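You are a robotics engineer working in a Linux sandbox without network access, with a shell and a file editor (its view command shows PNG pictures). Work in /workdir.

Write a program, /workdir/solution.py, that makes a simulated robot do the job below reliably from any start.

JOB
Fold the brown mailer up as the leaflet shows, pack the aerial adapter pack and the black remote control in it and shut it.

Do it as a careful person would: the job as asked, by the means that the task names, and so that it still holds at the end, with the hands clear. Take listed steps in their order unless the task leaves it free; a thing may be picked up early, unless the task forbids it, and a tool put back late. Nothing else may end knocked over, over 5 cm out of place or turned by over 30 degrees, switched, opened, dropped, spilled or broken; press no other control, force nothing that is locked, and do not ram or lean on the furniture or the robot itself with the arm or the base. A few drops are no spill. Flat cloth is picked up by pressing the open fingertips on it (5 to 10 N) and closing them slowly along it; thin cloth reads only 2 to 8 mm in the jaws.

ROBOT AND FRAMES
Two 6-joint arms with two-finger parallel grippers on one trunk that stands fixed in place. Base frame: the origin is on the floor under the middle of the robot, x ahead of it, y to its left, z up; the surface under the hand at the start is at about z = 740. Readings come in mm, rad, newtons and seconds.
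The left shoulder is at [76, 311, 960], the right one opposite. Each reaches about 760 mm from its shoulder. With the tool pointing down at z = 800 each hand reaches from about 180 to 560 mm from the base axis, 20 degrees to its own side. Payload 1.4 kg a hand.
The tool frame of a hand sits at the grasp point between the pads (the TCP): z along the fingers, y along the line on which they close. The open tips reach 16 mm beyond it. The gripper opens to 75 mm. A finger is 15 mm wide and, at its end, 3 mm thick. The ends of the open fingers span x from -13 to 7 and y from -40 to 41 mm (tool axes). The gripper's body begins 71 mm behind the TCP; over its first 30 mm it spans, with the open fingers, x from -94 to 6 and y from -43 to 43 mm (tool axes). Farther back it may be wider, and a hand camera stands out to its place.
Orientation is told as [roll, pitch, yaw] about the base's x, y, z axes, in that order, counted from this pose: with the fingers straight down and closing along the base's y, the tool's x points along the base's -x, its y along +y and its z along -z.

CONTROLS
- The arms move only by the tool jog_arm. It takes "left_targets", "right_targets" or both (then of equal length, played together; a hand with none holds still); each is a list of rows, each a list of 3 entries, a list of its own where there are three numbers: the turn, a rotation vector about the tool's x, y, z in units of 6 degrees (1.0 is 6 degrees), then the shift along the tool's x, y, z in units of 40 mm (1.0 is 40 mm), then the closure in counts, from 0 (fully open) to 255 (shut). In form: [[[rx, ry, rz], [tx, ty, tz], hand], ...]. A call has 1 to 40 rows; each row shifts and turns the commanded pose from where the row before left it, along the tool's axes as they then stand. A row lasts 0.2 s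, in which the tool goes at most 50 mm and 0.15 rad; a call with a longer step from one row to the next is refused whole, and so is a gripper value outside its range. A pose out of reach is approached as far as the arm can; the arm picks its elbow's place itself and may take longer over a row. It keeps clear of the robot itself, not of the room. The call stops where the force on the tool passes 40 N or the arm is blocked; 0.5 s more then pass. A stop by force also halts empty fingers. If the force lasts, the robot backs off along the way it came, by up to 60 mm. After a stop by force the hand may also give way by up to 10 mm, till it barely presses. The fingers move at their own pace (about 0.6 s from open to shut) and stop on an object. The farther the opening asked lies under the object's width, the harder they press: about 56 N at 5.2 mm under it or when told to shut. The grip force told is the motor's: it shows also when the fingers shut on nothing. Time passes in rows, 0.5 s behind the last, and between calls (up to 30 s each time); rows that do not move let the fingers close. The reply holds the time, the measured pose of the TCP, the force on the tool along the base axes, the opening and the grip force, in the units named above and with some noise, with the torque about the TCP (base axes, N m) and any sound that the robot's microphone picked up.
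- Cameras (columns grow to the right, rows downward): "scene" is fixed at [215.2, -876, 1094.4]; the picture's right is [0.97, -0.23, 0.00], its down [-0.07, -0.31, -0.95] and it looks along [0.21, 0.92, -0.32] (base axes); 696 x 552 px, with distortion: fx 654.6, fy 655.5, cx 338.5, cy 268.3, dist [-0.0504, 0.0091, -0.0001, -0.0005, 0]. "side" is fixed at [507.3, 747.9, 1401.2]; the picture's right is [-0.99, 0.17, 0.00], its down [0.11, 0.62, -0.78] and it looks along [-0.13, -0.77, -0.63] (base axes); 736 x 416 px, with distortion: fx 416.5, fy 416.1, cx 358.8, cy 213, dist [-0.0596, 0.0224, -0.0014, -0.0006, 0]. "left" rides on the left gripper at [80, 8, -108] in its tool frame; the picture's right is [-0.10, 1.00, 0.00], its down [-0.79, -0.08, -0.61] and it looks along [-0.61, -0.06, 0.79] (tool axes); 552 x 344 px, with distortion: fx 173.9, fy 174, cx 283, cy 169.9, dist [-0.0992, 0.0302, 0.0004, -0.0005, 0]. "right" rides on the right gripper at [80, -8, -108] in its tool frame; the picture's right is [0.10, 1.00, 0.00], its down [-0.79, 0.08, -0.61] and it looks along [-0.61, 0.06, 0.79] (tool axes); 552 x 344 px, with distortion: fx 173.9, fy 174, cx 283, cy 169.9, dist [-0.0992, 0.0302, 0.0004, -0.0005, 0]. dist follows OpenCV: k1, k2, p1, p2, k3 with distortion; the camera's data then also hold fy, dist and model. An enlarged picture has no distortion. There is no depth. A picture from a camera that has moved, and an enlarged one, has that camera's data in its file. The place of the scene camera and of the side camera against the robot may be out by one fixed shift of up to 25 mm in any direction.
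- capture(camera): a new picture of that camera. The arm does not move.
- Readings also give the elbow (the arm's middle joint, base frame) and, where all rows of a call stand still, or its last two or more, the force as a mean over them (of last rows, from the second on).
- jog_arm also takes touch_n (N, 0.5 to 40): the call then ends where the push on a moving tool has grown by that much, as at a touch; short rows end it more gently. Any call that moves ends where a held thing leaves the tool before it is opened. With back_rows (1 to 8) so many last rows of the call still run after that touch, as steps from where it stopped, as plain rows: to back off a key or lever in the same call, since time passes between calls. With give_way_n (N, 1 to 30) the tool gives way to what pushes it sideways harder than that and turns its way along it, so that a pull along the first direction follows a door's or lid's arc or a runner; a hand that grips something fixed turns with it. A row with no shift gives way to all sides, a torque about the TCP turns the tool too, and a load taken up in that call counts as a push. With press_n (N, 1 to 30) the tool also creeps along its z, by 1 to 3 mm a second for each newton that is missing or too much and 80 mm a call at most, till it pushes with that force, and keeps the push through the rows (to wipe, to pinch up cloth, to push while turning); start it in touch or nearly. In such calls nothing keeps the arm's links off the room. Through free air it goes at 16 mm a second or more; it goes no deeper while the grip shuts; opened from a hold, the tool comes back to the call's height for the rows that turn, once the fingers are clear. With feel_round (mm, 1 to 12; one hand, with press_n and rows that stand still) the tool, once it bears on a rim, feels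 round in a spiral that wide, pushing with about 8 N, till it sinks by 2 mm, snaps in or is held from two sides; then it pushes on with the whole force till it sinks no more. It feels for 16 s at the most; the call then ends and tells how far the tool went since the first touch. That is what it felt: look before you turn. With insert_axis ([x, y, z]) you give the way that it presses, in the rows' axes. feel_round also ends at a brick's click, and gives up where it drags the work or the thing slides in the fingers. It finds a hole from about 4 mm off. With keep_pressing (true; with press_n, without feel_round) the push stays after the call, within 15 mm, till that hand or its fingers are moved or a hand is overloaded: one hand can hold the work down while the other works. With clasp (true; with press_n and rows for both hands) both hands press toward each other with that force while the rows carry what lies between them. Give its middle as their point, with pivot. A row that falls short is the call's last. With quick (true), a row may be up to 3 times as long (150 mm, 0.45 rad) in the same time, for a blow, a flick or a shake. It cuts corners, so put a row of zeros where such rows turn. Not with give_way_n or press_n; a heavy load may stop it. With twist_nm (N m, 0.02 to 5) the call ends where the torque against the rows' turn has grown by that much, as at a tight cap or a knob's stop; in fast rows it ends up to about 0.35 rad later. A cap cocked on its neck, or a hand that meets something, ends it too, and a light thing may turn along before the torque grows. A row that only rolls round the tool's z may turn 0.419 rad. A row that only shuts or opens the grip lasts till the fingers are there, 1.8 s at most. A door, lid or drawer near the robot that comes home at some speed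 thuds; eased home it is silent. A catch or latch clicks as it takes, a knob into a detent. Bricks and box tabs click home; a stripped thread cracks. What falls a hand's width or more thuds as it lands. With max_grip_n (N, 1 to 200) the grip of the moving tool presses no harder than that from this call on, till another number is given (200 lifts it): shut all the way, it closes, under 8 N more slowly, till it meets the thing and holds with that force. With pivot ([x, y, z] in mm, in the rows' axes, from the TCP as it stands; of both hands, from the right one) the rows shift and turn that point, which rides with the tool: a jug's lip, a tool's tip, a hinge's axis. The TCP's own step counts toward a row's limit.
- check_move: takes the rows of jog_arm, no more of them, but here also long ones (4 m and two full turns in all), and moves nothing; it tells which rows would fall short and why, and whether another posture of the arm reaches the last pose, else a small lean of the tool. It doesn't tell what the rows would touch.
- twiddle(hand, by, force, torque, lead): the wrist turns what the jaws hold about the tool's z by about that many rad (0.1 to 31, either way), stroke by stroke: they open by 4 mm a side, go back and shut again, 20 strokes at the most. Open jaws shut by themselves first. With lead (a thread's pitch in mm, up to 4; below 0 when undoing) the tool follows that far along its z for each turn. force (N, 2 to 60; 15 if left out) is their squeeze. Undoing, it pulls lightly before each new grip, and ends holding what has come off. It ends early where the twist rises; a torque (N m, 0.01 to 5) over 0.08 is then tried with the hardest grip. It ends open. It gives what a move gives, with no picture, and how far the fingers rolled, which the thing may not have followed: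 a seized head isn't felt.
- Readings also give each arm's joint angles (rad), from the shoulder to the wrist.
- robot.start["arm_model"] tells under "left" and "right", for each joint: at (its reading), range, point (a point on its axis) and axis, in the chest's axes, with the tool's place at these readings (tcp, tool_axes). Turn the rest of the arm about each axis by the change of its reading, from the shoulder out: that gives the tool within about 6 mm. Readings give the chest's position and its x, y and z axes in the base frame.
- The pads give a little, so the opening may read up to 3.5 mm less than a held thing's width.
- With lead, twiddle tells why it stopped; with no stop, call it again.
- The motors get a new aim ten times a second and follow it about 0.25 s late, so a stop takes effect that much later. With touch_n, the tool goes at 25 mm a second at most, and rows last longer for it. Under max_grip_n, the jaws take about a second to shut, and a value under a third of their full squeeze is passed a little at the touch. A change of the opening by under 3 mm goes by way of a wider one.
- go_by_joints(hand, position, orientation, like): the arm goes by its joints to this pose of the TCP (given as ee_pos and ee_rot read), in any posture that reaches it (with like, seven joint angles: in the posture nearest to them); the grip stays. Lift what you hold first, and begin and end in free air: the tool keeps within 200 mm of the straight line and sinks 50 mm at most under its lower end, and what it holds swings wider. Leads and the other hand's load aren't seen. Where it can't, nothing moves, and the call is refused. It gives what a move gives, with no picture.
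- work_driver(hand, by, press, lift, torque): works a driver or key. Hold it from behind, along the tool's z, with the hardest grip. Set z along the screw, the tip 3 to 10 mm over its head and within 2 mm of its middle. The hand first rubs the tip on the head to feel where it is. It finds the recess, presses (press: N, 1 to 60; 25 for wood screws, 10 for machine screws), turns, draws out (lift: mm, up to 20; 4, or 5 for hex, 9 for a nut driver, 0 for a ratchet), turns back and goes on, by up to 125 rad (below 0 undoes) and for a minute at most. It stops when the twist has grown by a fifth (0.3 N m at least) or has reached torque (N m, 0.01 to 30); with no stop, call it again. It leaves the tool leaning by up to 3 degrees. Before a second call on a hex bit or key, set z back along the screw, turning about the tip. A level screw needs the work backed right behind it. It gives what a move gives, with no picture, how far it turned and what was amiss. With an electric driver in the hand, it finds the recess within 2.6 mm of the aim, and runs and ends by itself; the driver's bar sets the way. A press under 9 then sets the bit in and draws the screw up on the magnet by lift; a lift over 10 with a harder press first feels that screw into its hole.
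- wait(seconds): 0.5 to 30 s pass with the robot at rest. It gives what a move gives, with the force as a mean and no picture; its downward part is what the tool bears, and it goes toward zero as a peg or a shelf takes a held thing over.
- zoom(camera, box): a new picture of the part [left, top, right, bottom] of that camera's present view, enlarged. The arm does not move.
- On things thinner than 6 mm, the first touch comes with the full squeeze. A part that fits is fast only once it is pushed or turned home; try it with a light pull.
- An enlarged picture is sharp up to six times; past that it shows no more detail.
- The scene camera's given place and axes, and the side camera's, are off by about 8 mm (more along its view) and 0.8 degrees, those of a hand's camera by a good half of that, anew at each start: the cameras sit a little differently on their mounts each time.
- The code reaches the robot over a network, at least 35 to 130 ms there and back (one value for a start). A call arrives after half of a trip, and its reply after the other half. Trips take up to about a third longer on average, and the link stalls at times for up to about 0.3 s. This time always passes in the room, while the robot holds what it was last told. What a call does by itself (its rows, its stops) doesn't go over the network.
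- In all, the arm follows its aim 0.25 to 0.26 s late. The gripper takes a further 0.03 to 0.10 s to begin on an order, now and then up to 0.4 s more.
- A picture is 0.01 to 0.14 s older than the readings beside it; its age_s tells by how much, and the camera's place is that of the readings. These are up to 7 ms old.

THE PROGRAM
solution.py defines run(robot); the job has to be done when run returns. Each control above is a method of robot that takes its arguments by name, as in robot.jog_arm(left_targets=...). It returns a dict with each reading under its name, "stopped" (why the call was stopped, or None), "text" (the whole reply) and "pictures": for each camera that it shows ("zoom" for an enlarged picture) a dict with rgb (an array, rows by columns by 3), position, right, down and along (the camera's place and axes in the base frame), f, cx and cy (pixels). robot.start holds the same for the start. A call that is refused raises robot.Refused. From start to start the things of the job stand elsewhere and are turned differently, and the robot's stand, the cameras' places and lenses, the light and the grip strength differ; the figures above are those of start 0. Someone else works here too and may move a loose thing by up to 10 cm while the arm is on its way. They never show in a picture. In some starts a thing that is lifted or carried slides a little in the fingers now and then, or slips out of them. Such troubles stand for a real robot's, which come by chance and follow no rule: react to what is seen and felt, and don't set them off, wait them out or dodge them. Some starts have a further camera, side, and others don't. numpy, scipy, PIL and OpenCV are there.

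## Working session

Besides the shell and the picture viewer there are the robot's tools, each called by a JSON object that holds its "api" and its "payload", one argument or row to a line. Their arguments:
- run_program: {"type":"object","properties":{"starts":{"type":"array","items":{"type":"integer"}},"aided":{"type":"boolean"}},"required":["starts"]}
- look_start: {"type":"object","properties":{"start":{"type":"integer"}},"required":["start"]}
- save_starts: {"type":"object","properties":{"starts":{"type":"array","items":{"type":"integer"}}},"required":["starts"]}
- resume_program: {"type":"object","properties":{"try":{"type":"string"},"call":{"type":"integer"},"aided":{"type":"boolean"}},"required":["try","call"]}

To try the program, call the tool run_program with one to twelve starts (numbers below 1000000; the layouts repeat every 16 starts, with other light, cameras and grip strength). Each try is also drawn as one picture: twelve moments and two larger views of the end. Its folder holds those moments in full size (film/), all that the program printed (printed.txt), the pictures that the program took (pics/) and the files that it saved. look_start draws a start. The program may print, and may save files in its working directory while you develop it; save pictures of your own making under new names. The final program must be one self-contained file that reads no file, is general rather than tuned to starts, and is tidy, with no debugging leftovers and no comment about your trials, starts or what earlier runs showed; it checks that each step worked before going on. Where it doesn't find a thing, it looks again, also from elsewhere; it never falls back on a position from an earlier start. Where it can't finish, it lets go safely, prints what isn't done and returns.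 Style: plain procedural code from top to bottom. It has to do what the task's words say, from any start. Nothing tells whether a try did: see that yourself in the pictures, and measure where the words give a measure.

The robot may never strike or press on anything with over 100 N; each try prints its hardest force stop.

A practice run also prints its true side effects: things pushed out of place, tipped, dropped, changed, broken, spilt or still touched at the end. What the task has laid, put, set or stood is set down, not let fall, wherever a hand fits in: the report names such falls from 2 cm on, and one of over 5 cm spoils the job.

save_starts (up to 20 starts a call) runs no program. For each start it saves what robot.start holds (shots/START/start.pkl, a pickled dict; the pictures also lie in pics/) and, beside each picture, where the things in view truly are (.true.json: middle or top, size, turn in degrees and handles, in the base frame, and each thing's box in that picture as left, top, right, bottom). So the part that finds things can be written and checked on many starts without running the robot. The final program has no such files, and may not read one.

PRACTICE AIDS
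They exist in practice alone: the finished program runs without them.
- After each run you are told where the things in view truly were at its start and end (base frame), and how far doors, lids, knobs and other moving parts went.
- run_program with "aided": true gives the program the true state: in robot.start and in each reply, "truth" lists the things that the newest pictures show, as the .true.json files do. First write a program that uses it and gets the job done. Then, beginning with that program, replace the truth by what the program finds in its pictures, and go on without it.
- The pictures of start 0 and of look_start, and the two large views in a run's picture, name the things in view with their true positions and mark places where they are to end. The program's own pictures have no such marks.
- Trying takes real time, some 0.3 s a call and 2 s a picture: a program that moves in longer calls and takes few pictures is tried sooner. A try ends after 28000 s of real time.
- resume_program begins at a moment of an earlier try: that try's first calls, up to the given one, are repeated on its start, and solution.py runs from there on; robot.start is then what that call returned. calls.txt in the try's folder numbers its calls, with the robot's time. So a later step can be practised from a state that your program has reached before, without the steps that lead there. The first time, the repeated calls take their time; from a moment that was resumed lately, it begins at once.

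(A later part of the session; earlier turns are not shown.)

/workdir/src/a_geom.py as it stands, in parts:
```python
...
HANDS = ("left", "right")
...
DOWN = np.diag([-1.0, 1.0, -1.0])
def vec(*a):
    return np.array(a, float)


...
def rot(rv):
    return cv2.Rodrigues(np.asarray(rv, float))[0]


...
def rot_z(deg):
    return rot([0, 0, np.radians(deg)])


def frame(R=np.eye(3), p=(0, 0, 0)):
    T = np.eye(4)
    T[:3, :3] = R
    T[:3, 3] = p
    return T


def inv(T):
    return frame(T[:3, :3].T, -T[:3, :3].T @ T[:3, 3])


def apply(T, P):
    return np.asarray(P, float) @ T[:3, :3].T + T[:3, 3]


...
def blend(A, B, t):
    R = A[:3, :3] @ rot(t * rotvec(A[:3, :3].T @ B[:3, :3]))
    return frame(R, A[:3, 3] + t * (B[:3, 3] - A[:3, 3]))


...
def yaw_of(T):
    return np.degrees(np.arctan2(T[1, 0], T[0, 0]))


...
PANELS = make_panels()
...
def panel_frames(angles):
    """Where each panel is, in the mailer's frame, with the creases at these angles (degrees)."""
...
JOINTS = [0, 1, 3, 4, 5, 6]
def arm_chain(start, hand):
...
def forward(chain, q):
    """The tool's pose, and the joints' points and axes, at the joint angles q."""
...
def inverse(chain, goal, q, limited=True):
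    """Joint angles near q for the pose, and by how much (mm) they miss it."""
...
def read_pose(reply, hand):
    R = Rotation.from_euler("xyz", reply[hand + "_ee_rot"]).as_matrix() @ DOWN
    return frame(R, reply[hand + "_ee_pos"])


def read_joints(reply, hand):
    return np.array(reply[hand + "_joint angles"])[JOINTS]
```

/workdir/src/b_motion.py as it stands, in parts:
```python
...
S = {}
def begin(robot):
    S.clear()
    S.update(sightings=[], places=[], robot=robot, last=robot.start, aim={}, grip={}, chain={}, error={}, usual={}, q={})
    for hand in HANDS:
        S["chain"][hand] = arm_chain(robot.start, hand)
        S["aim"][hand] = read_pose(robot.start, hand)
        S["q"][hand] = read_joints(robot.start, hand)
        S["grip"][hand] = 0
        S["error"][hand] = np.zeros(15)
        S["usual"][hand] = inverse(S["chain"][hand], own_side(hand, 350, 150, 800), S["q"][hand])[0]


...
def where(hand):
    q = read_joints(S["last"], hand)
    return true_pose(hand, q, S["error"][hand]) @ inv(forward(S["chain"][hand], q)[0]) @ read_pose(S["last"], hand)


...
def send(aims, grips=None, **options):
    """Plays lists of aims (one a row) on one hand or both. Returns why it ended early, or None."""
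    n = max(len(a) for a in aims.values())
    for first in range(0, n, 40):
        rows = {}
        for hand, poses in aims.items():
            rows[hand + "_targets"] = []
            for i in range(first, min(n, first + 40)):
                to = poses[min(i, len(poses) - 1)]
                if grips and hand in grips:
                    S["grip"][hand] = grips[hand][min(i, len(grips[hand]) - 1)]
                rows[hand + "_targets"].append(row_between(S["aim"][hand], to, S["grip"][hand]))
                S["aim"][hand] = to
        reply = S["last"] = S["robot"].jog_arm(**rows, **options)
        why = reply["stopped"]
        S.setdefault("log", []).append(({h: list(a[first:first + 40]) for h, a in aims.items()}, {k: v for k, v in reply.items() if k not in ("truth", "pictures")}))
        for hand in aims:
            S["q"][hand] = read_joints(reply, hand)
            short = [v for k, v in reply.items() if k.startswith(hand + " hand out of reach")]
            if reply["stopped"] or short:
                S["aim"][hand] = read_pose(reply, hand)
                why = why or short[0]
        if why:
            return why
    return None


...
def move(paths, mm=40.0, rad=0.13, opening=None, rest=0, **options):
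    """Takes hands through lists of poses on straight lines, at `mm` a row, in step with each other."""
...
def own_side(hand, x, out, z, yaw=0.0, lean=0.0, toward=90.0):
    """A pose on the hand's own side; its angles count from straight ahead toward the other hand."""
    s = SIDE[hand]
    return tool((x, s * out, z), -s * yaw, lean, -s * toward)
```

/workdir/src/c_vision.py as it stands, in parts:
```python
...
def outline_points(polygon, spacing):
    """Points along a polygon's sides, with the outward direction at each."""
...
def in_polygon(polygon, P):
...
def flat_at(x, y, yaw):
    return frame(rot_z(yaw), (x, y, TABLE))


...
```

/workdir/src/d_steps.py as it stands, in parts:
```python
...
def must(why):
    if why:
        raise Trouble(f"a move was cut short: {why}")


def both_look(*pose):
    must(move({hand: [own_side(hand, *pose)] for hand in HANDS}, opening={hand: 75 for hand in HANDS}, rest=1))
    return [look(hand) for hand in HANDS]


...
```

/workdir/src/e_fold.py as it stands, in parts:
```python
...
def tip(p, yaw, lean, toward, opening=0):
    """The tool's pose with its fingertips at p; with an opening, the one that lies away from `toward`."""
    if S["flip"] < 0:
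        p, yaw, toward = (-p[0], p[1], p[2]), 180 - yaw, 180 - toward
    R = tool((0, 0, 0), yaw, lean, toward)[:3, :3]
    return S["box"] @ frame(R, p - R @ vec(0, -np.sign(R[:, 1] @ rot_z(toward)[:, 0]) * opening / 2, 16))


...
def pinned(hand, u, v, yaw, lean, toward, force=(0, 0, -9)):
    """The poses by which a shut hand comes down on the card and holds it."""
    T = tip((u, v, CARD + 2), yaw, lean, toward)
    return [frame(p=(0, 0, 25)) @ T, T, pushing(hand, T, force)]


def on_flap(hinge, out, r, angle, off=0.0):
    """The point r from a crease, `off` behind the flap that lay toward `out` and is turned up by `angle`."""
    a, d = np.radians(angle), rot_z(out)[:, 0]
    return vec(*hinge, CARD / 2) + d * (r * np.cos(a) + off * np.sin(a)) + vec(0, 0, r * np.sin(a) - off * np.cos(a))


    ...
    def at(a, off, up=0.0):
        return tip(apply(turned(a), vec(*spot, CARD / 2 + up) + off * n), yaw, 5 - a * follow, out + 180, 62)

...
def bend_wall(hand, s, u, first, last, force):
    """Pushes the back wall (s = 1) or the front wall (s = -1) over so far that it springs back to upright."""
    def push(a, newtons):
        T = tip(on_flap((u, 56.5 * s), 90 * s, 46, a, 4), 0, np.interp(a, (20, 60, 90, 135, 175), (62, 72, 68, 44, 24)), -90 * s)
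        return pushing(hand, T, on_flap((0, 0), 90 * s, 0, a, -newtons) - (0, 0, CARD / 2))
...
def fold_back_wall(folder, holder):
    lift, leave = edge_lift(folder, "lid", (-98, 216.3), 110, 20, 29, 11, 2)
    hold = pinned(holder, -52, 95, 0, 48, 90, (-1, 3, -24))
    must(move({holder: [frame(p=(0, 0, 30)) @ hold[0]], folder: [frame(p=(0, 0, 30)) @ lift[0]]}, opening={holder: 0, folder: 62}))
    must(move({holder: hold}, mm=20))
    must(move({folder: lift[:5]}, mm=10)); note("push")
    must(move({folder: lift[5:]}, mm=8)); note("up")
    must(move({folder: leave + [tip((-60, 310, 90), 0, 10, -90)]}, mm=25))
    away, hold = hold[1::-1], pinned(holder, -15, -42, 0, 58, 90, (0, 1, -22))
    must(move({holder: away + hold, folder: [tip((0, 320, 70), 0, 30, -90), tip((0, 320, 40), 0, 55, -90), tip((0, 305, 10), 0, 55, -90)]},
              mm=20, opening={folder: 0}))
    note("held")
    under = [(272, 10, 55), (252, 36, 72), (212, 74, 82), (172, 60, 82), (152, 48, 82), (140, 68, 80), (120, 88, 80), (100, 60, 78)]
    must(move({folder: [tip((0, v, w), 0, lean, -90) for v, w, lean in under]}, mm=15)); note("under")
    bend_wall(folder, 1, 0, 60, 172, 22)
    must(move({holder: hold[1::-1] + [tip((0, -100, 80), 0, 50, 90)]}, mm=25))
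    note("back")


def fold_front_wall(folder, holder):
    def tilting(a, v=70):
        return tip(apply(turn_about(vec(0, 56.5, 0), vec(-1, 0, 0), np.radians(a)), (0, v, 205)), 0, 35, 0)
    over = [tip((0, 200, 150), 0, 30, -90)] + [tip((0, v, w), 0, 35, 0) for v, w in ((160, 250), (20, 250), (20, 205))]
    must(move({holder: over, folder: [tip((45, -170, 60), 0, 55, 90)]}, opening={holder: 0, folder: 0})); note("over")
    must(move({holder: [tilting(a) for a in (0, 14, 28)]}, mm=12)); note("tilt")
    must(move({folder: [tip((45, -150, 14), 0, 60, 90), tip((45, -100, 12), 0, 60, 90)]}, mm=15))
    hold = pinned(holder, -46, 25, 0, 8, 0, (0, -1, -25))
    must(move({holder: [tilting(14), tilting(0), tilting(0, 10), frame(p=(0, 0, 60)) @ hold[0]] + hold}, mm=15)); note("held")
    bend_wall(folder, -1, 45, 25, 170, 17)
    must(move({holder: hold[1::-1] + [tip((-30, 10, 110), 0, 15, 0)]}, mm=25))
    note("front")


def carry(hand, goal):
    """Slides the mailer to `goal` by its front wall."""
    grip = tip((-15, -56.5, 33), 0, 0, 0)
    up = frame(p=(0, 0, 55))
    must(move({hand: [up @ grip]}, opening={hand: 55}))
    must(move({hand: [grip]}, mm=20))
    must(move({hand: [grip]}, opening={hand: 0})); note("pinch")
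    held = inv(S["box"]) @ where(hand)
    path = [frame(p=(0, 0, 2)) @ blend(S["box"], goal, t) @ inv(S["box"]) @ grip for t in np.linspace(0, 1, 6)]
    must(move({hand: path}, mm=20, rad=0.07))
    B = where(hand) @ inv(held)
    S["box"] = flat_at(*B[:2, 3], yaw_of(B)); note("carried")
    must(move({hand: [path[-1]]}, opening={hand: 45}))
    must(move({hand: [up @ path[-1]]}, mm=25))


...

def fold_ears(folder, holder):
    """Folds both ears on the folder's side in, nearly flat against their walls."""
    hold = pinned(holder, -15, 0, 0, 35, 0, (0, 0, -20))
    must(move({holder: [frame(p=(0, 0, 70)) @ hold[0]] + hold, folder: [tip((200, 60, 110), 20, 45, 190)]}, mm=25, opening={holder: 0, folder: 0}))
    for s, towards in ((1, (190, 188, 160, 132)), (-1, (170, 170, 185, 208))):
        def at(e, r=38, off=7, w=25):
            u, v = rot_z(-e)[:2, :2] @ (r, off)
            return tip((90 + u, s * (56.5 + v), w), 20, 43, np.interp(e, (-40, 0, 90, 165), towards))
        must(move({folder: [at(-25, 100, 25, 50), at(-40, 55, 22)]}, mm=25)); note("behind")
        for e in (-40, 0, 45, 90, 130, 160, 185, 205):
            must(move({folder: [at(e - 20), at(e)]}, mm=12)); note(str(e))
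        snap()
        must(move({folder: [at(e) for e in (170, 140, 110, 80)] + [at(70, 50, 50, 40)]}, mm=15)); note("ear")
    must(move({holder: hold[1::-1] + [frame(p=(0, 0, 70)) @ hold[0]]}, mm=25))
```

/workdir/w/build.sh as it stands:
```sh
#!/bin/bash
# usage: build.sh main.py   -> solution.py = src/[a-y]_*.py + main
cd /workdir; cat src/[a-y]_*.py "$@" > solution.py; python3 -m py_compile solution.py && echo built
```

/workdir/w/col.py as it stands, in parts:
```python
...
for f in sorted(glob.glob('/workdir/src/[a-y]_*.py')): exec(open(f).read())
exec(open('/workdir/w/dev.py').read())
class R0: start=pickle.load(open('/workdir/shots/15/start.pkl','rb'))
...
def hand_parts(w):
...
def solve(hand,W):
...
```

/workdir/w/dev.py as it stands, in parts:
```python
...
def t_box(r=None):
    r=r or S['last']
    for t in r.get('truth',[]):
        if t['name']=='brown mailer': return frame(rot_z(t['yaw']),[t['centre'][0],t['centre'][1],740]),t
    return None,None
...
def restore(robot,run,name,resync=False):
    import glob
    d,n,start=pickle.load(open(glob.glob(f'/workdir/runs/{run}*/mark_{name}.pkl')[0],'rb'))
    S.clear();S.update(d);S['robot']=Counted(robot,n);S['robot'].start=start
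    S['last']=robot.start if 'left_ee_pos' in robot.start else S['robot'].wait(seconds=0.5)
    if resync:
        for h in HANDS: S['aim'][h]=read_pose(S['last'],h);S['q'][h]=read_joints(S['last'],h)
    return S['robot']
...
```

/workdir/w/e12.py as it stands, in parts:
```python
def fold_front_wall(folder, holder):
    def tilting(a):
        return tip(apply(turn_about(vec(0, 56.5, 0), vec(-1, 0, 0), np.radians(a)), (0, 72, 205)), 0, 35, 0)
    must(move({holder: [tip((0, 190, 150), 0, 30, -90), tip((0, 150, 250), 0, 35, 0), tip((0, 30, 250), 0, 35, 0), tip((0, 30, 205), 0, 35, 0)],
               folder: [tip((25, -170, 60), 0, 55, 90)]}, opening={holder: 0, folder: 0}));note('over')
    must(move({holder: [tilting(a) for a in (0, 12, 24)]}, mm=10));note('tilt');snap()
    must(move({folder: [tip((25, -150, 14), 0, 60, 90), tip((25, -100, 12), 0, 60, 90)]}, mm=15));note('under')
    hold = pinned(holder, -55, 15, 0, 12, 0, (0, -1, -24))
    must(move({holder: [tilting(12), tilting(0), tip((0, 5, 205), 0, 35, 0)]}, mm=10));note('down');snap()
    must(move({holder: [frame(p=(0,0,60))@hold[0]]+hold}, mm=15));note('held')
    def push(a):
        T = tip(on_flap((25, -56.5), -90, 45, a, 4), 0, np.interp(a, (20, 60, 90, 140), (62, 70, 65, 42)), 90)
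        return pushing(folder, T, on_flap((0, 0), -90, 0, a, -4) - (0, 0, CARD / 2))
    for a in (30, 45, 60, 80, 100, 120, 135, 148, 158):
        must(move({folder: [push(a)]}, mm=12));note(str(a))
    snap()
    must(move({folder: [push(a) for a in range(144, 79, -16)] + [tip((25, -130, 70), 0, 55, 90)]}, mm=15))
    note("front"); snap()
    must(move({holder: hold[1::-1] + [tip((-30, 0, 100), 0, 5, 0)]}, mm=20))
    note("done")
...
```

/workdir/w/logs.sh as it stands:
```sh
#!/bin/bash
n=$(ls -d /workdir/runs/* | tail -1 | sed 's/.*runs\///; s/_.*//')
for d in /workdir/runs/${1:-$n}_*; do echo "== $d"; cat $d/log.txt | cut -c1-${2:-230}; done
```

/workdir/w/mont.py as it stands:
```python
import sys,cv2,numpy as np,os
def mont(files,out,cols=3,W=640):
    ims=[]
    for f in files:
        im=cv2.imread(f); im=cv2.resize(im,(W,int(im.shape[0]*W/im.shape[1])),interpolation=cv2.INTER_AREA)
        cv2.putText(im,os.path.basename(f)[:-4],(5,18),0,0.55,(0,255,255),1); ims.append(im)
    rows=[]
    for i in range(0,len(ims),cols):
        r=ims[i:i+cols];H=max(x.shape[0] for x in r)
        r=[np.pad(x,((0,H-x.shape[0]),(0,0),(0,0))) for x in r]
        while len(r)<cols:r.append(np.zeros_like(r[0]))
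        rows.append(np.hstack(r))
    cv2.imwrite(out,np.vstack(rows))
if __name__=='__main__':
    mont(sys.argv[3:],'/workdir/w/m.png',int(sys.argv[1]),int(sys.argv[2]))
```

{"api": "resume_program", "payload": {
  "try": "018_start15",
  "call": 52,
  "aided": true
}}

```text
start 15: the program ran to its end; ended at 225 s after 62 calls; force stops 0; side effects: kit box front is still touched; picture: runs/044_start15/film.png
truly, at the start (base frame, mm): brown mailer middle [297.0, -20.0, 741.0], turned -88.0 degrees; aerial adapter pack middle [283.0, -416.0, 750.0], turned 65.0 degrees; brown mailer inside top [301.0, -20.0, 743.0], turned -88.0 degrees; black remote control middle [354.0, 287.0, 749.0], turned -84.0 degrees; brown mailer right inner wall middle [306.0, -214.0, 741.0], turned to 0.0 degrees (shut 90.0, open 0.0); brown mailer right wall top middle [304.0, -179.0, 741.0], turned to 0.0 degrees (shut 90.0, open 0.0); brown mailer right outer wall middle [303.0, -145.0, 741.0], turned to -0.0 degrees (shut 90.0, open 0.0); brown mailer left outer wall middle [292.0, 105.0, 741.0], turned to -0.0 degrees (shut 90.0, open 0.0); brown mailer left wall top middle [290.0, 140.0, 741.0], turned to 0.0 degrees (shut 90.0, open 0.0); brown mailer right back ear middle [389.0, -131.0, 741.0], turned to 0.0 degrees (shut 90.0, open 0.0); brown mailer left back ear middle [379.0, 99.0, 741.0], turned to 0.0 degrees (shut 90.0, open 0.0); brown mailer left inner wall middle [289.0, 174.0, 741.0], turned to 0.0 degrees (shut 90.0, open 0.0); brown mailer right front ear middle [216.0, -138.0, 741.0], turned to -0.0 degrees (shut 90.0, open 0.0); brown mailer left front ear middle [206.0, 91.0, 741.0], turned to -0.0 degrees (shut 90.0, open 0.0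); brown mailer back wall middle [385.0, -16.0, 741.0], turned to -0.0 degrees (shut 90.0, open 0.0); brown mailer left lid wing middle [467.0, 93.0, 741.0], turned to 0.0 degrees (shut 90.0, open 0.0)
truly, at the end (base frame, mm): brown mailer middle [386.0, -61.0, 742.0], turned -59.0 degrees; aerial adapter pack middle [283.0, -416.0, 750.0], turned 65.0 degrees; brown mailer inside top [389.0, -59.0, 743.0], turned -59.0 degrees; black remote control middle [354.0, 287.0, 749.0], turned -84.0 degrees; brown mailer right front ear middle [391.0, -192.0, 771.0], turned to -6.7 degrees (shut 90.0, open 0.0); brown mailer left lid wing middle [427.0, 87.0, 846.0], turned to -0.0 degrees (shut 90.0, open 0.0); brown mailer front wall middle [334.0, -93.0, 772.0], turned to 82.4 degrees (shut 90.0, open 0.0); brown mailer lid middle [481.0, -3.0, 846.0], turned to -1.9 degrees (shut 90.0, open 0.0); brown mailer left back ear middle [390.0, 75.0, 766.0], turned to -10.4 degrees (shut 90.0, open 0.0); brown mailer right outer wall middle [451.0, -168.0, 742.0], turned to 0.1 degrees (shut 90.0, open 0.0); brown mailer back wall middle [446.0, -24.0, 770.0], turned to 63.0 degrees (shut 90.0, open 0.0); brown mailer right wall top middle [469.0, -198.0, 742.0], turned to 0.5 degrees (shut 90.0, open 0.0); brown mailer left outer wall middle [321.0, 46.0, 742.0], turned to 0.3 degrees (shut 90.0, open 0.0); brown mailer tuck flap middle [516.0, 18.0, 918.0], turned to -0.8 degrees (shut 90.0, open 0.0); brown mailer left front ear middle [271.0, 3.0, 771.0], turned to -10.1 degrees (shut 90.0, open 0.0); brown mailer left wall top middle [303.0, 75.0, 742.0], turned to 0.0 degrees (shut 90.0, open 0.0)
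truly, parts that move: brown mailer right inner wall turns from 90 (shut) to 0 (open) degrees: 0 at the start, 0 to 0 on the way, -0 at the end; brown mailer right wall top turns from 90 (shut) to 0 (open) degrees: 0 at the start, 0 to 0.5 on the way, 0.5 at the end; brown mailer right outer wall turns from 90 (shut) to 0 (open) degrees: -0 at the start, -0.2 to 2.1 on the way, 0.1 at the end; brown mailer left outer wall turns from 90 (shut) to 0 (open) degrees: -0 at the start, -0 to 2.2 on the way, 0.3 at the end; brown mailer left wall top turns from 90 (shut) to 0 (open) degrees: 0 at the start, 0 to 0.1 on the way, 0 at the end; brown mailer right back ear turns from 90 (shut) to 0 (open) degrees: 0 at the start, -74.6 to 0.2 on the way, -7.6 at the end; brown mailer left back ear turns from 90 (shut) to 0 (open) degrees: 0 at the start, -74.6 to 0.2 on the way, -10.4 at the end; brown mailer left inner wall turns from 90 (shut) to 0 (open) degrees: 0 at the start, 0 to 0.1 on the way, 0 at the end
```

```bash
cd /workdir; w/logs.sh; tail -1 $(ls -d runs/* | tail -1)/calls.txt; cd $(ls -d runs/* | tail -1); python3 /workdir/w/mont.py 2 600 $(ls pics/*zoom.png | tail -4)
```

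```text
== /workdir/runs/044_start15
push t=95 L[-83 183  3]F[-5 11 6]w63 R[-54 88 -3]F[1 -2 25]w0 off0,0,-0,z1,t0 
up t=98 L[-83 169 42]F[-6 12 4]w63 R[-54 88 -3]F[0 -1 25]w0 off0,0,-0,z1,t0 lid=32 wing-=8
held t=107 L[1 306 13]F[0 0 2]w0 R[-13 -46 -1]F[-1 0 24]w0 off0,0,-0,z0,t0 lid=8
under t=112 L[6 107 54]F[0 3 -2]w0 R[-14 -46  2]F[0 0 24]w0 off1,-2,-0,z12,t12 back=16 front=12 lid=12
over t=118 L[-1 8 16]F[1 3 24]w0 R[-13 -47  0]F[0 0 20]w0 off2,-2,-1,z0,t0 back=160 backE+=-74 backE-=-74 lid=-17
back t=125 L[-1 132 60]F[-1 -1 -1]w0 R[0 -98 81]F[0 0 0]w0 off2,-2,-1,z0,t0 back=84 backE+=-37 backE-=-37
MARK back call 32
over t=129 L[-1 17 206]F[0 -1 1]w0 R[48 -168  64]F[1 1 1]w0 off2,-2,-1,z0,t0 back=84 backE+=-37 backE-=-37
tilt t=133 L[1 159 174]F[3 -4 1]w0 R[48 -168  64]F[-1 0 0]w0 off1,7,-2,z18,t9 back=68 backE+=-31 backE-=-31
held t=142 L[-46 23  1]F[-1 0 27]w0 R[48 -103  8]F[0 0 -3]w0 off1,7,-2,z0,t0 back=82 backE-=-28 front=16
over t=148 L[-47 22  1]F[0 1 28]w0 R[51 -16 21]F[-2 -5 21]w0 off1,8,-2,z0,t0 back=82 backE+=-30 backE-=-28 front=148 frontE+=-30 frontE-=-30
front t=154 L[-29  9 107]F[4 -4 0]w0 R[46 -133  62]F[0 0 -1]w0 off1,8,-2,z0,t0 back=82 backE-=-28 front=78 frontE+=-14 frontE-=-14
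MARK front call 40
pinch t=162 L[-111 331 204]F[-1 -1 0]w0 R[-11 -52 38]F[0 0 1]w2 off-18,4,1,z1,t1 back=74 backE+=-28 backE-=-29 front=90 frontE+=-14 frontE-=-14
carried t=166 L[-231 107 204]F[0 -1 -1]w0 R[-11 -52 40]F[0 -1 0]w2 off-16,4,-0,z1,t0 back=74 backE+=-28 backE-=-25 front=90 frontE+=-14 frontE-=-14
pinch t=175 L[-13 -55 35]F[-1 0 0]w0 R[141 -205 146]F[0 1 0]w45 off30,-61,-13,z2,t1 back=74 backE+=-35 backE-=-25 front=78 frontE+=-14 frontE-=-14 lid=-3
carried t=179 L[-12 -54 32]F[-2 -2 0]w0 R[231 -57 146]F[0 1 0]w45 off53,-19,27,z2,t1 back=74 backE-=-25 front=78 frontE+=-14 frontE-=-14 lid=-3
turned t=184 L[-176 -58 144]F[1 1 1]w45 R[231 -57 146]F[0 1 1]w45 off53,-19,27,z2,t1 backE-=-25 front=78 frontE+=-14 frontE-=-14
MARK turned call 58
behind t=192 L[-20 -3  2]F[-1 0 24]w0 R[119 107 29]F[1 3 1]w0 off64,-8,28,z1,t0 back=51 backE+=-6 backE-=-6 frontE-=-14
-40 t=194 L[-20 -3  2]F[-2 0 24]w0 R[113 85 27]F[0 1 -2]w0 off64,-8,28,z1,t0 back=56 backE+=-8 backE-=-8 frontE+=-14 frontE-=-14
0 t=195 L[-20 -3  2]F[-1 0 25]w0 R[127 64 27]F[0 2 0]w0 off64,-8,28,z1,t0 back=56 backE+=-8 backE-=-8 frontE+=-14 frontE-=-14
45 t=197 L[-20 -3  2]F[-2 0 24]w0 R[122 36 27]F[0 -2 0]w0 off64,-8,28,z1,t0 back=56 backE+=-8 backE-=-8 front=78 frontE+=-14 frontE-=-14
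90 t=198 L[-20 -3  2]F[-1 -2 25]w0 R[97 21 28]F[1 1 -2]w0 off64,-8,28,z1,t0 back=56 backE+=-8 backE-=-8 front=78 frontE+=-14 frontE-=-14
130 t=200 L[-20 -3  2]F[-1 -1 24]w0 R[71 25 29]F[1 1 0]w0 off64,-8,28,z1,t0 back=56 backE+=-8 backE-=-8 front=77 frontE+=-14 frontE-=-14
160 t=201 L[-20 -3  2]F[-1 -1 25]w0 R[57 38 27]F[0 2 0]w0 off64,-8,28,z1,t0 back=56 backE+=-8 backE-=-8 front=77 frontE+=-14 frontE-=-14
185 t=202 L[-20 -3  2]F[-2 0 25]w0 R[51 56 32]F[1 0 0]w0 off64,-8,28,z1,t0 back=56 backE+=-8 backE-=-8 front=77 frontE-=-14
205 t=203 L[-20 -3  2]F[-2 -1 23]w0 R[52 68 31]F[-1 -1 0]w0 off64,-8,28,z1,t0 back=56 backE+=-8 backE-=-8 front=77 frontE-=-14
ear t=206 L[-20 -3  2]F[-2 0 25]w0 R[154 28 42]F[1 -1 0]w0 off64,-8,28,z1,t0 back=56 backE+=-8 backE-=-8 front=75 frontE+=-14
behind t=209 L[-20 -5  2]F[-1 -1 24]w0 R[119 -106  30]F[1 0 1]w0 off64,-15,24,z1,t0 back=56 backE-=-8 front=61 frontE+=-10 frontE-=-10
-40 t=210 L[-20 -5  2]F[-1 0 25]w0 R[115 -85 27]F[-1 -1 1]w0 off64,-15,24,z1,t0 back=56 backE-=-8 front=65 frontE+=-10 frontE-=-10
0 t=211 L[-20 -5  2]F[-1 -1 24]w0 R[128 -64 28]F[0 -2 0]w0 off64,-15,24,z1,t0 back=56 backE-=-8 front=76 frontE-=-10
45 t=213 L[-20 -5  2]F[-2 0 24]w0 R[123 -47 27]F[2 -3 0]w0 off64,-14,25,z1,t0 back=56 backE-=-8 front=105 frontE-=-10
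90 t=214 L[-20 -4  2]F[-2 -1 25]w0 R[105 -27 31]F[5 -4 5]w0 off64,-10,27,z0,t0 back=56 backE-=-8 front=135 frontE-=-10
130 t=216 L[-21 -3  2]F[-1 0 25]w0 R[88 -26 34]F[9 -4 9]w0 off63,-5,30,z0,t0 back=56 backE+=-8 backE-=-8 front=136 frontE-=-10
160 t=217 L[-21 -3  2]F[-2 -2 26]w0 R[76 -38 34]F[8 -3 7]w0 off63,-5,30,z0,t0 back=56 backE+=-8 backE-=-8 front=136 frontE-=-10
185 t=218 L[-21 -3  2]F[-3 -1 26]w0 R[73 -39 31]F[11 1 7]w0 off63,-5,30,z0,t0 back=56 backE+=-8 backE-=-8 front=136 frontE-=-10
205 t=219 L[-21 -3  2]F[-3 -1 26]w0 R[70 -42 30]F[11 3 6]w0 off63,-5,30,z0,t0 back=56 backE+=-8 backE-=-8 front=136 frontE-=-10
ear t=222 L[-21 -3  2]F[-3 -1 24]w0 R[152 -27 43]F[1 0 -1]w0 off63,-3,31,z1,t0 back=56 backE-=-8 front=84 frontE+=-7 frontE-=-10
ears t=225 L[-12  1 98]F[-1 -2 -2]w0 R[153 -27 43]F[0 0 -1]w0 off63,-2,31,z0,t0 back=63 backE-=-10 front=82 frontE+=-7 frontE-=-10
114 224.9 s zoom
```

```bash
cd /workdir && cat > w/t12.py <<'E'
exec(open('/workdir/w/col.py').read())
S['flip']=1
for up in (40,70):
  for lean in (20,27,35):
    o=[]
    for x0,y0,yaw in ((400,-83,0),(400,-83,-10),(350,-83,0),(390,-60,-45),(390,0,-90),(375,0,-90),(390,-20,-90)):
        S['box']=flat_at(x0,y0,yaw)
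        k,q,j=solve('right',tip((up,-56.5,33),0,lean,180));o.append((f"miss{k[0]:.0f}" if k[0]>.5 else f"{-k[1]:.0f}")+f"(j{j})")
    print(up,lean,*o)
T,P,A=forward(S['chain']['right'],S['q']['right']);print(apply(inv(T),P))
E
python3 w/t12.py; ls runs/044_start15/film | head -20
```

```text
40 20 miss60(j4) 6(j4) 14(j4) 35(j4) miss12(j6) miss17(j6) 0(j6)
40 27 miss82(j4) miss27(j4) 2(j4) 30(j4) miss5(j6) miss10(j6) 2(j6)
40 35 miss115(j4) miss110(j4) miss62(j4) 23(j4) 0(j6) miss5(j6) 4(j6)
70 20 miss54(j4) miss15(j4) 5(j4) 31(j4) 2(j6) 1(j6) 6(j6)
70 27 miss85(j4) miss79(j4) miss93(j4) 25(j4) 4(j6) 3(j6) 8(j6)
70 35 miss116(j4) miss110(j4) miss115(j4) 17(j4) 6(j6) 5(j6) 11(j6)
[[ 262.   -73.    32.6]
 [ 242.6  -68.2   -8.3]
 [ 200.   -57.2 -268.6]
 [ -44.     0.4 -240.2]
 [ -82.4    9.1 -166.3]
 [ -44.     0.1 -130.9]]
00_84s.png
01_91s.png
02_107s.png
03_118s.png
04_133s.png
05_143s.png
06_160s.png
07_170s.png
08_191s.png
09_201s.png
10_225s.png
11_225s.png
```

View /workdir/runs/044_start15/film.png

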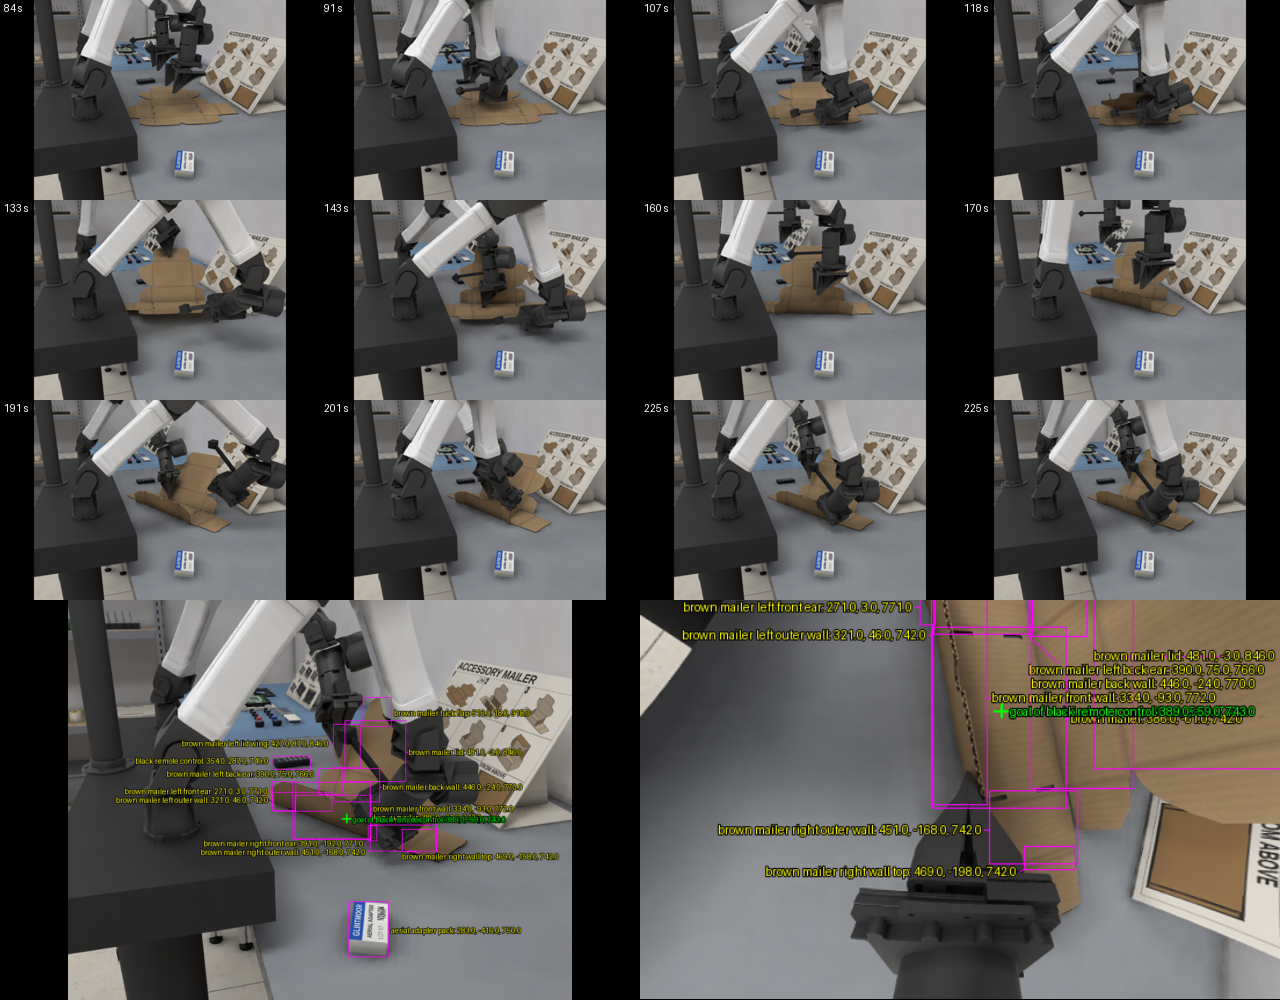

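```bash
cd /workdir && cat > w/mock.py <<'E'
# offline dry run: kinematics + clearance to panels (S['angles']).  usage: exec after col.py
from scipy.spatial import cKDTree
PGRID={}
for n_,(_,_,_,poly_) in PANELS.items():
    P_=np.array(poly_);g_=np.stack(np.meshgrid(np.arange(P_[:,0].min(),P_[:,0].max(),5),np.arange(P_[:,1].min(),P_[:,1].max(),5)),-1).reshape(-1,2)
    g_=np.vstack([g_[in_polygon(poly_,g_)],outline_points(poly_,4)[0]]);PGRID[n_]=np.c_[g_,np.full(len(g_),1.5)]
TREES={}
def ptree():
    a=S.get('angles',{});k=tuple(sorted(a.items()))
    if k not in TREES:
        F=panel_frames(a);TREES[k]=(cKDTree(np.vstack([apply(F[n],g) for n,g in PGRID.items()])),np.concatenate([[n]*len(g) for n,g in PGRID.items()]))
    return TREES[k]
real_pressing=pressing;FF=True
def pressing(hand,T,f): return real_pressing(hand,T,f) if FF else T
class Mock:
    class Refused(Exception): pass
    def __init__(s,start):
        s.start=start;s.r=dict(start);s.t=0;s.rows=0
        s.ch={h:arm_chain(start,h) for h in HANDS};s.T={h:read_pose(start,h) for h in HANDS};s.q={h:read_joints(start,h) for h in HANDS};s.w={h:75. for h in HANDS}
        s.pts={};s.worst={};s.trace=[];s.hold={};s.near={}
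    def parts(s,h):
        w=round(s.w[h]/5)*5
        if w not in s.pts:
            P=hand_parts(w);P['fin']=np.vstack([P.pop('f+'),P.pop('f-')]);P['tip']=P['fin'][P['fin'][:,2]>-15];P['fin']=P['fin'][P['fin'][:,2]<=-15]
            b=P['body'];P['body']=b[(np.abs(b[:,1])>42)|(b[:,0]<-93)|(b[:,0]>5)|(b[:,2]>-72)]
            st={'fin':7,'tip':3,'body':4,'cyl':3,'cam':4}
            s.pts[w]=(np.vstack([p[::st[k]] for k,p in P.items()]),np.concatenate([[k]*len(p[::st[k]]) for k,p in P.items()]))
        return s.pts[w]
    def P(s,h): return apply(s.T[h],s.parts(h)[0])
    def low(s,k,v):
        s.worst[k]=min(s.worst.get(k,1e9),round(float(v)))
    def jog_arm(s,left_targets=None,right_targets=None,**o):
        R={h:r for h,r in (('left',left_targets),('right',right_targets)) if r}
        n={len(r) for r in R.values()};assert len(n)==1 and max(n)<=40
        for i in range(max(n)):
            for h,r in R.items():
                rv,t,g=r[i];rv=np.radians(6)*np.array(rv);t=40*np.array(t)
                assert np.linalg.norm(t)<=50.01 and np.linalg.norm(rv)<=0.1501,(h,t,rv)
                s.T[h]=s.T[h]@frame(rot(rv),t);s.w[h]=max(s.hold.get(h,0),75*(1-g/255))
                s.q[h],m=inverse(s.ch[h],s.T[h],s.q[h]);s.low('miss',-m)
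                mar=np.degrees(np.minimum(s.q[h]-s.ch[h]['range'][:,0],s.ch[h]['range'][:,1]-s.q[h]));s.low(f'j{h[0]}{mar.argmin()+1}',mar.min())
                P=s.P(h);J=forward(s.ch[h],s.q[h])[1]
                s.low('minx',min(P[:,0].min(),J[3:5,0].min()))
                lf=np.abs(P[:,1])<230
                if lf.any(): s.low('-maxx',-(P[lf,0]-np.minimum(P[lf,2]-740,250)*.5).max())
                c=apply(s.T[h],(88,0,-120));s.low('cam',max(c[0]-180,c[2]-860));s.low('j5x',J[4,0])
                if not FF:
                    names=s.parts(h)[1];s.low('bodyz',P[(names!='tip'),2].min()-740)
                    tr,pn=ptree();iB=inv(S['box']);d,k=tr.query(apply(iB,P),distance_upper_bound=25)
                    A=np.vstack([np.linspace(J[i],J[i+1],8) for i in (2,3,4)]);da,ka=tr.query(apply(iB,A),distance_upper_bound=70)
                    for dd,kk,nn in ((d-1.5,k,names),(da-43,ka,np.array(['arm']*len(A)))):
                        for j in np.flatnonzero(dd<25):
                            key=f'{h[0]}.{nn[j]}/{pn[kk[j]]}';s.near[key]=min(s.near.get(key,99),round(dd[j]))
            if np.linalg.norm(s.T['left'][:3,3]-s.T['right'][:3,3])<400: s.low('gap',cKDTree(s.P('left')).query(s.P('right'))[0].min())
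            s.t+=.2;s.trace.append({h:(s.T[h].copy(),s.w[h]) for h in HANDS})
        s.t+=.6
        return s.reply()
    def wait(s,seconds): s.t+=seconds;return s.reply()
    def reply(s):
        r=dict(s.r,stopped=None,time_s=s.t,text='')
        for h in HANDS:
            r[h+'_ee_pos']=s.T[h][:3,3].copy();r[h+'_ee_rot']=Rotation.from_matrix(s.T[h][:3,:3]@DOWN).as_euler('xyz')
            q=np.zeros(7);q[JOINTS]=s.q[h];r[h+'_joint angles']=q;r[h+'_width']=s.w[h]
        return r
    def capture(s,camera): return {'pictures':{camera:s.start['pictures'][camera]}}
def mock(n=15):
    m=Mock(pickle.load(open(f'/workdir/shots/{n}/start.pkl','rb')));begin(m);S['box']=t_box({'truth':things(n)})[0];S['places']=[vec(*S['box'][:2,3],yaw_of(S['box']))];return m
QUIET=False;LIM=18
def note(t,want=None):
    m=S['robot']
    lim=dict(miss=0,cam=20,j5x=215,minx=160,bodyz=10,gap=45)
    o=[f'{k}={v}' for k,v in sorted(m.worst.items()) if v<lim.get(k,12 if k[0]=='j' else -560)]
    flat=('floor','outer','top','inner')
    o+=[f'{k}={v}' for k,v in sorted(m.near.items()) if v<(LIM if not('tip/' in k or 'fin/' in k) else 10) and not('tip/floor' in k)]
    if o and not QUIET: print('  ',t,f't={m.t:.0f}',*o)
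    m.worst={};m.near={}
def say(*a): print(*a)
def snap(*a,**k): pass
def mark(n): pass
def look(h): return None
def things(n):
    import json
    return [t for f in glob.glob(f'/workdir/shots/{n}/pics/*.true.json') for t in json.load(open(f))['things']]
E
python3 - <<'E'
s=open('/workdir/src/b_motion.py').read()
s=s.replace("S.update(sightings=[],","S.update(angles={}, sightings=[],")
s=s.replace("""        for hand in aims:
            S["q"][hand] = read_joints(reply, hand)""","""        for hand in HANDS:
            S["q"][hand] = read_joints(reply, hand)""")
open('/workdir/src/b_motion.py','w').write(s)
s=open('/workdir/src/e_fold.py').read()
s=s.replace("pinned(holder, -15, -42, 0, 58","pinned(holder, -15, -26, 0, 58")
s=s.replace("""    note("back")
""","""    note("back")
    S["angles"].update({"back": 84, "back ear+": -35, "back ear-": -35})
""")
s=s.replace("""    must(move({holder: hold[1::-1] + [tip((-30, 10, 110), 0, 15, 0)]}, mm=25))
    note("front")
""","""    note("front")
    S["angles"].update({"front": 85, "front ear+": -25, "front ear-": -25})
    over = [tip((-40, 5, 90), 0, 15, 0)] + [tip((0, v, w), 0, 35, 0) for v, w in ((-5, 190), (0, 260), (180, 260))]
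    must(move({holder: hold[1::-1] + over + [own_side(holder, 330, 300, 960)], folder: [tip((45, -170, 70), 0, 55, 90)]}, mm=30))
    note("away")
""")
a=s.index("def carry");b=s.index("def fold_ears")
s=s[:a]+'''def carry(hand, goal, fin):
    """Slides the mailer to `goal` by its front wall."""
    grip = tip((0, -56.5, 33), fin, 0, 0)
    must(move({hand: [tip((0, -110, 110), fin, 0, 0), tip((0, -56.5, 85), fin, 0, 0)]}, opening={hand: 55})); note("above")
    must(move({hand: [grip]}, mm=20))
    must(move({hand: [grip]}, opening={hand: 0})); note("pinch")
    held = inv(S["box"]) @ where(hand)
    path = [frame(p=(0, 0, 2)) @ blend(S["box"], goal, t) @ inv(S["box"]) @ grip for t in np.linspace(0, 1, 6)]
    must(move({hand: path}, mm=20, rad=0.07))
    B = where(hand) @ inv(held)
    S["box"] = flat_at(*B[:2, 3], yaw_of(B)); note("carried")
    must(move({hand: [path[-1]]}, opening={hand: 45}))
    must(move({hand: [tip((0, -56.5, 85), fin, 0, 0)]}, mm=25)); note("up")


def turn_lid_away(hand, x):
    s = S["flip"]
    carry(hand, flat_at(x, -50 * s, -90 + 35 * s), 0)
    must(move({hand: [own_side(hand, 300, 210, 860, yaw) for yaw in (-40, 40, 120)]})); note("rolled")
    carry(hand, flat_at(x, 0, -90), 180)
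    must(move({hand: [own_side(hand, 310, 150, 860, 90), own_side(hand, 340, 220, 880)]}))
    note("turned")


'''+s[b:]
s=s.replace("""[at(70, 50, 50, 40)]}, mm=15)); note("ear")""","""[at(70, 50, 50, 40)]}, mm=15)); note("ear")
        S["angles"][("back" if s > 0 else "front") + " ear" + "+-"[S["flip"] < 0]] = 85""")
open('/workdir/src/e_fold.py','w').write(s)
E
cat > w/t11.py <<'E'
exec(open('/workdir/w/col.py').read());exec(open('/workdir/w/mock.py').read())
FF=False
for x0,s in ((400,1),):
    m=mock();S['box']=flat_at(x0,-83*s,90*s-90);S['flip']=s;print(x0,s)
    both_look(350,140,900,0)
    try:
        QUIET=True
        fold_back_wall(*HANDS[::s]);QUIET=False
        fold_front_wall(*HANDS[::-s])
        turn_lid_away(HANDS[::-s][0],390)
        fold_ears(*HANDS[::-s])
    except Trouble as e: print('   TROUBLE',e)
E
time python3 w/t11.py
```

```text
400 1
   tilt t=39 l.fin/tuck=0 l.tip/tuck=-1
   held t=47 l.arm/lid=5 l.arm/tuck=7 l.body/lid=-1 l.body/tuck=5 l.cyl/lid=12 l.cyl/tuck=17 l.fin/tuck=0 l.tip/tuck=1 r.tip/front=9
   over t=50 gap=7
   front t=54 gap=16
   away t=60 jl4=10 l.arm/lid=5 l.arm/tuck=7 l.body/lid=-1 l.cyl/lid=12 l.cyl/tuck=17
   pinch t=64 r.fin/front=0 r.tip/front=2
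   carried t=68 r.cam/lid=1 r.cam/tuck=2 r.cam/wing-=-1 r.fin/front=2 r.tip/front=1
   pinch t=80 r.fin/front=1 r.tip/front=2
   carried t=82 r.arm/tuck=12 r.body/wing-=0 r.fin/front=2 r.tip/front=1
   behind t=95 l.arm/lid=14 l.arm/tuck=3
   -40 t=96 r.cam/wing+=10 r.fin/back ear+=3 r.tip/back ear+=-1
   0 t=97 r.fin/back ear+=9 r.tip/back ear+=-1
   160 t=103 gap=23
   185 t=104 gap=14 r.body/wing+=10 r.fin/back=6 r.fin/back ear+=9 r.tip/back=3 r.tip/back ear+=9
   205 t=105 gap=11 r.body/wing+=0 r.fin/back=0 r.fin/back ear+=-1 r.fin/lid=3 r.fin/wing+=0 r.tip/back=-1 r.tip/back ear+=0
   ear t=108 gap=15 r.body/wing+=10 r.fin/back=7 r.fin/back ear+=4 r.fin/wing+=8 r.tip/back=2 r.tip/back ear+=6
   -40 t=112 r.fin/front ear+=2 r.tip/front ear+=-1
   0 t=113 r.fin/front ear+=6 r.tip/front ear+=-1
   160 t=119 r.arm/wing+=9 r.fin/back ear+=6
   185 t=120 r.arm/wing+=5 r.fin/back ear+=8 r.fin/front=7 r.tip/front=4
   205 t=121 r.arm/wing+=5 r.fin/front=-1 r.fin/front ear+=0 r.tip/front=-1
   ear t=124 r.arm/wing+=6 r.fin/back ear+=6 r.fin/front=5 r.tip/front=2
real	0m6.150s
user	0m6.160s
sys	0m0.197s
```

```bash
cd /workdir && cat > w/t12.py <<'E'
exec(open('/workdir/w/col.py').read());exec(open('/workdir/w/mock.py').read())
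import itertools
S['flip']=1;S['box']=np.eye(4);S['angles']={'back':84,'lid':0,'front':160}
hp=np.vstack(list(hand_parts(0).values()))[::4]
tr=ptree()[0];lidp=cKDTree(np.vstack([apply(panel_frames(S['angles'])[n],PGRID[n]) for n in('back','lid','tuck','wing-','wing+')]))
res=[]
for up,yp,lp in itertools.product((20,35),(0,-20),(32,42)):
    Ps=cKDTree(np.vstack([apply(tip(on_flap((up,-56.5),-90,46,a,4),yp,l,90),hp) for a,l in((160,lp),(135,lp+12))]))
    for u,v,yaw,lean,tw in itertools.product((-60,-45),(15,25),(-15,0,15),(8,16),(0,30)):
        T=tip((u,v,5),yaw,lean,tw);H=apply(T,hp);c=apply(T,(88,0,-120))
        g=Ps.query(H)[0].min();l=lidp.query(H)[0].min()
        res.append((min(g,l+8),up,yp,lp,u,v,yaw,lean,tw,round(g),round(l),c.round()))
res.sort(key=lambda r:-r[0])
for r in res[:8]: print(r[1:])
print()
for r in [r for r in res if r[-1][0]>-165][:5]: print(r[1:])
E
time python3 w/t12.py
```

```text
(35, 0, 42, -60, 15, -15, 16, 30, 28, 22, array([-175.,   20.,  119.]))
(35, -20, 42, -60, 15, 0, 8, 30, 22, 15, array([-164.,    6.,  129.]))
(35, 0, 42, -60, 15, 0, 16, 30, 21, 22, array([-178.,   -2.,  115.]))
(35, 0, 32, -60, 25, -15, 16, 30, 24, 13, array([-175.,   30.,  119.]))
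(35, 0, 42, -60, 25, -15, 16, 30, 29, 13, array([-175.,   30.,  119.]))
(20, -20, 42, -60, 25, 0, 16, 30, 25, 12, array([-178.,    8.,  115.]))
(35, 0, 32, -60, 25, 0, 16, 30, 21, 12, array([-178.,    8.,  115.]))
(35, 0, 42, -60, 25, 0, 16, 30, 25, 12, array([-178.,    8.,  115.]))

(35, -20, 42, -60, 15, 0, 8, 30, 22, 15, array([-164.,    6.,  129.]))
(35, -20, 42, -45, 25, 0, 16, 30, 25, 12, array([-163.,    8.,  115.]))
(35, -20, 42, -60, 15, -15, 8, 30, 20, 16, array([-161.,   29.,  131.]))
(35, -20, 42, -45, 25, -15, 16, 30, 20, 13, array([-160.,   30.,  119.]))
(35, -20, 42, -45, 15, 0, 16, 30, 19, 22, array([-163.,   -2.,  115.]))
real	0m5.520s
user	0m5.420s
sys	0m0.231s
```

```bash
cd /workdir && python3 - <<'E'
s=open('/workdir/src/e_fold.py').read()
s=s.replace("(62, 72, 68, 44, 24)","(62, 72, 68, 50, 36)")
s=s.replace("pinned(holder, -46, 25, 0, 8, 0,","pinned(holder, -50, 22, -10, 16, 30,")
s=s.replace("bend_wall(folder, -1, 45, 25, 170, 17)","bend_wall(folder, -1, 35, 25, 170, 20)").replace("tip((45, -1","tip((35, -1")
s=s.replace("pinned(holder, -15, 0, 0, 35, 0, (0, 0, -20))","pinned(holder, -40, -8, 0, 33, 12, (0, 0, -20))")
s=s.replace("(170, 170, 185, 208)","(170, 170, 183, 202)")
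s=s.replace("for a in (0, 14, 28)]","for a in (0, 12, 24)]")
s=s.replace("""    must(move({folder: [tip((35, -150, 14)""","""    must(move({folder: [tip((35, -150, 14)""")
s=s.replace("""    hold = pinned(holder, -50, 22""","""    must(move({holder: [tilting(12), tilting(0), tilting(0, 10)]}, mm=15)); relocate()
    hold = pinned(holder, -50, 22""").replace("[tilting(14), tilting(0), tilting(0, 10), frame(p=(0, 0, 60)) @ hold[0]]","[frame(p=(0, 0, 60)) @ hold[0]]")
open('/workdir/src/e_fold.py','w').write(s)
s=open('/workdir/w/dev.py').read()
s+='''def relocate():
    if not hasattr(S['robot'],'n'): return
    b,t=t_box()
    if t is not None: S['box']=b
'''
open('/workdir/w/dev.py','w').write(s)
E
cat > w/e14.py <<'E'
def main(robot):
    robot=restore(robot,'020','sv',True);S['flip']=1;S['angles']={}
    L,R=HANDS
    S['box']=S['box']@frame(rot_z(1))
    robot.capture(camera='side')
    fold_back_wall(L,R);mark('back')
    robot.capture(camera='side')
    fold_front_wall(R,L);mark('front');relocate()
    turn_lid_away(R,385);robot.capture(camera='side');snap();S['last']=robot.wait(seconds=0.5);relocate();mark('turned')
    fold_ears(R,L);note('ears');snap()
E
python3 w/t11.py | cut -c1-150 | grep -v -e pinch -e carried;  w/build.sh w/dev.py w/e14.py
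```

```text
400 1
   tilt t=38 l.fin/tuck=0 l.tip/tuck=-1
   held t=46 l.body/lid=15 l.fin/tuck=0 l.tip/tuck=2 r.tip/front=9
   over t=50 gap=18
   front t=52 gap=24
   away t=58 jl4=10 l.body/lid=15
   behind t=93 l.body/front=16
   -40 t=95 r.cam/wing+=10 r.fin/back ear+=3 r.tip/back ear+=-1
   0 t=96 r.fin/back ear+=9 r.tip/back ear+=-1
   160 t=101 gap=36
   185 t=103 gap=24 r.body/wing+=10 r.fin/back=6 r.fin/back ear+=9 r.tip/back=3 r.tip/back ear+=9
   205 t=104 gap=24 r.body/wing+=0 r.fin/back=0 r.fin/back ear+=-1 r.fin/lid=3 r.fin/wing+=0 r.tip/back=-1 r.tip/back ear+=0
   ear t=107 gap=26 r.body/wing+=10 r.fin/back=7 r.fin/back ear+=4 r.fin/wing+=8 r.tip/back=2 r.tip/back ear+=6
   -40 t=111 r.fin/front ear+=2 r.tip/front ear+=-1
   0 t=112 r.fin/front ear+=6 r.tip/front ear+=-1
   160 t=117 r.arm/wing+=16 r.fin/back ear+=9
   185 t=119 r.arm/wing+=14 r.fin/front=4 r.tip/front=4
   205 t=120 r.arm/wing+=14 r.fin/front=-1 r.fin/front ear+=1 r.tip/front=-1
   ear t=123 r.arm/wing+=13 r.fin/back ear+=9 r.fin/front=3 r.fin/front ear+=5 r.tip/front=1
built
```

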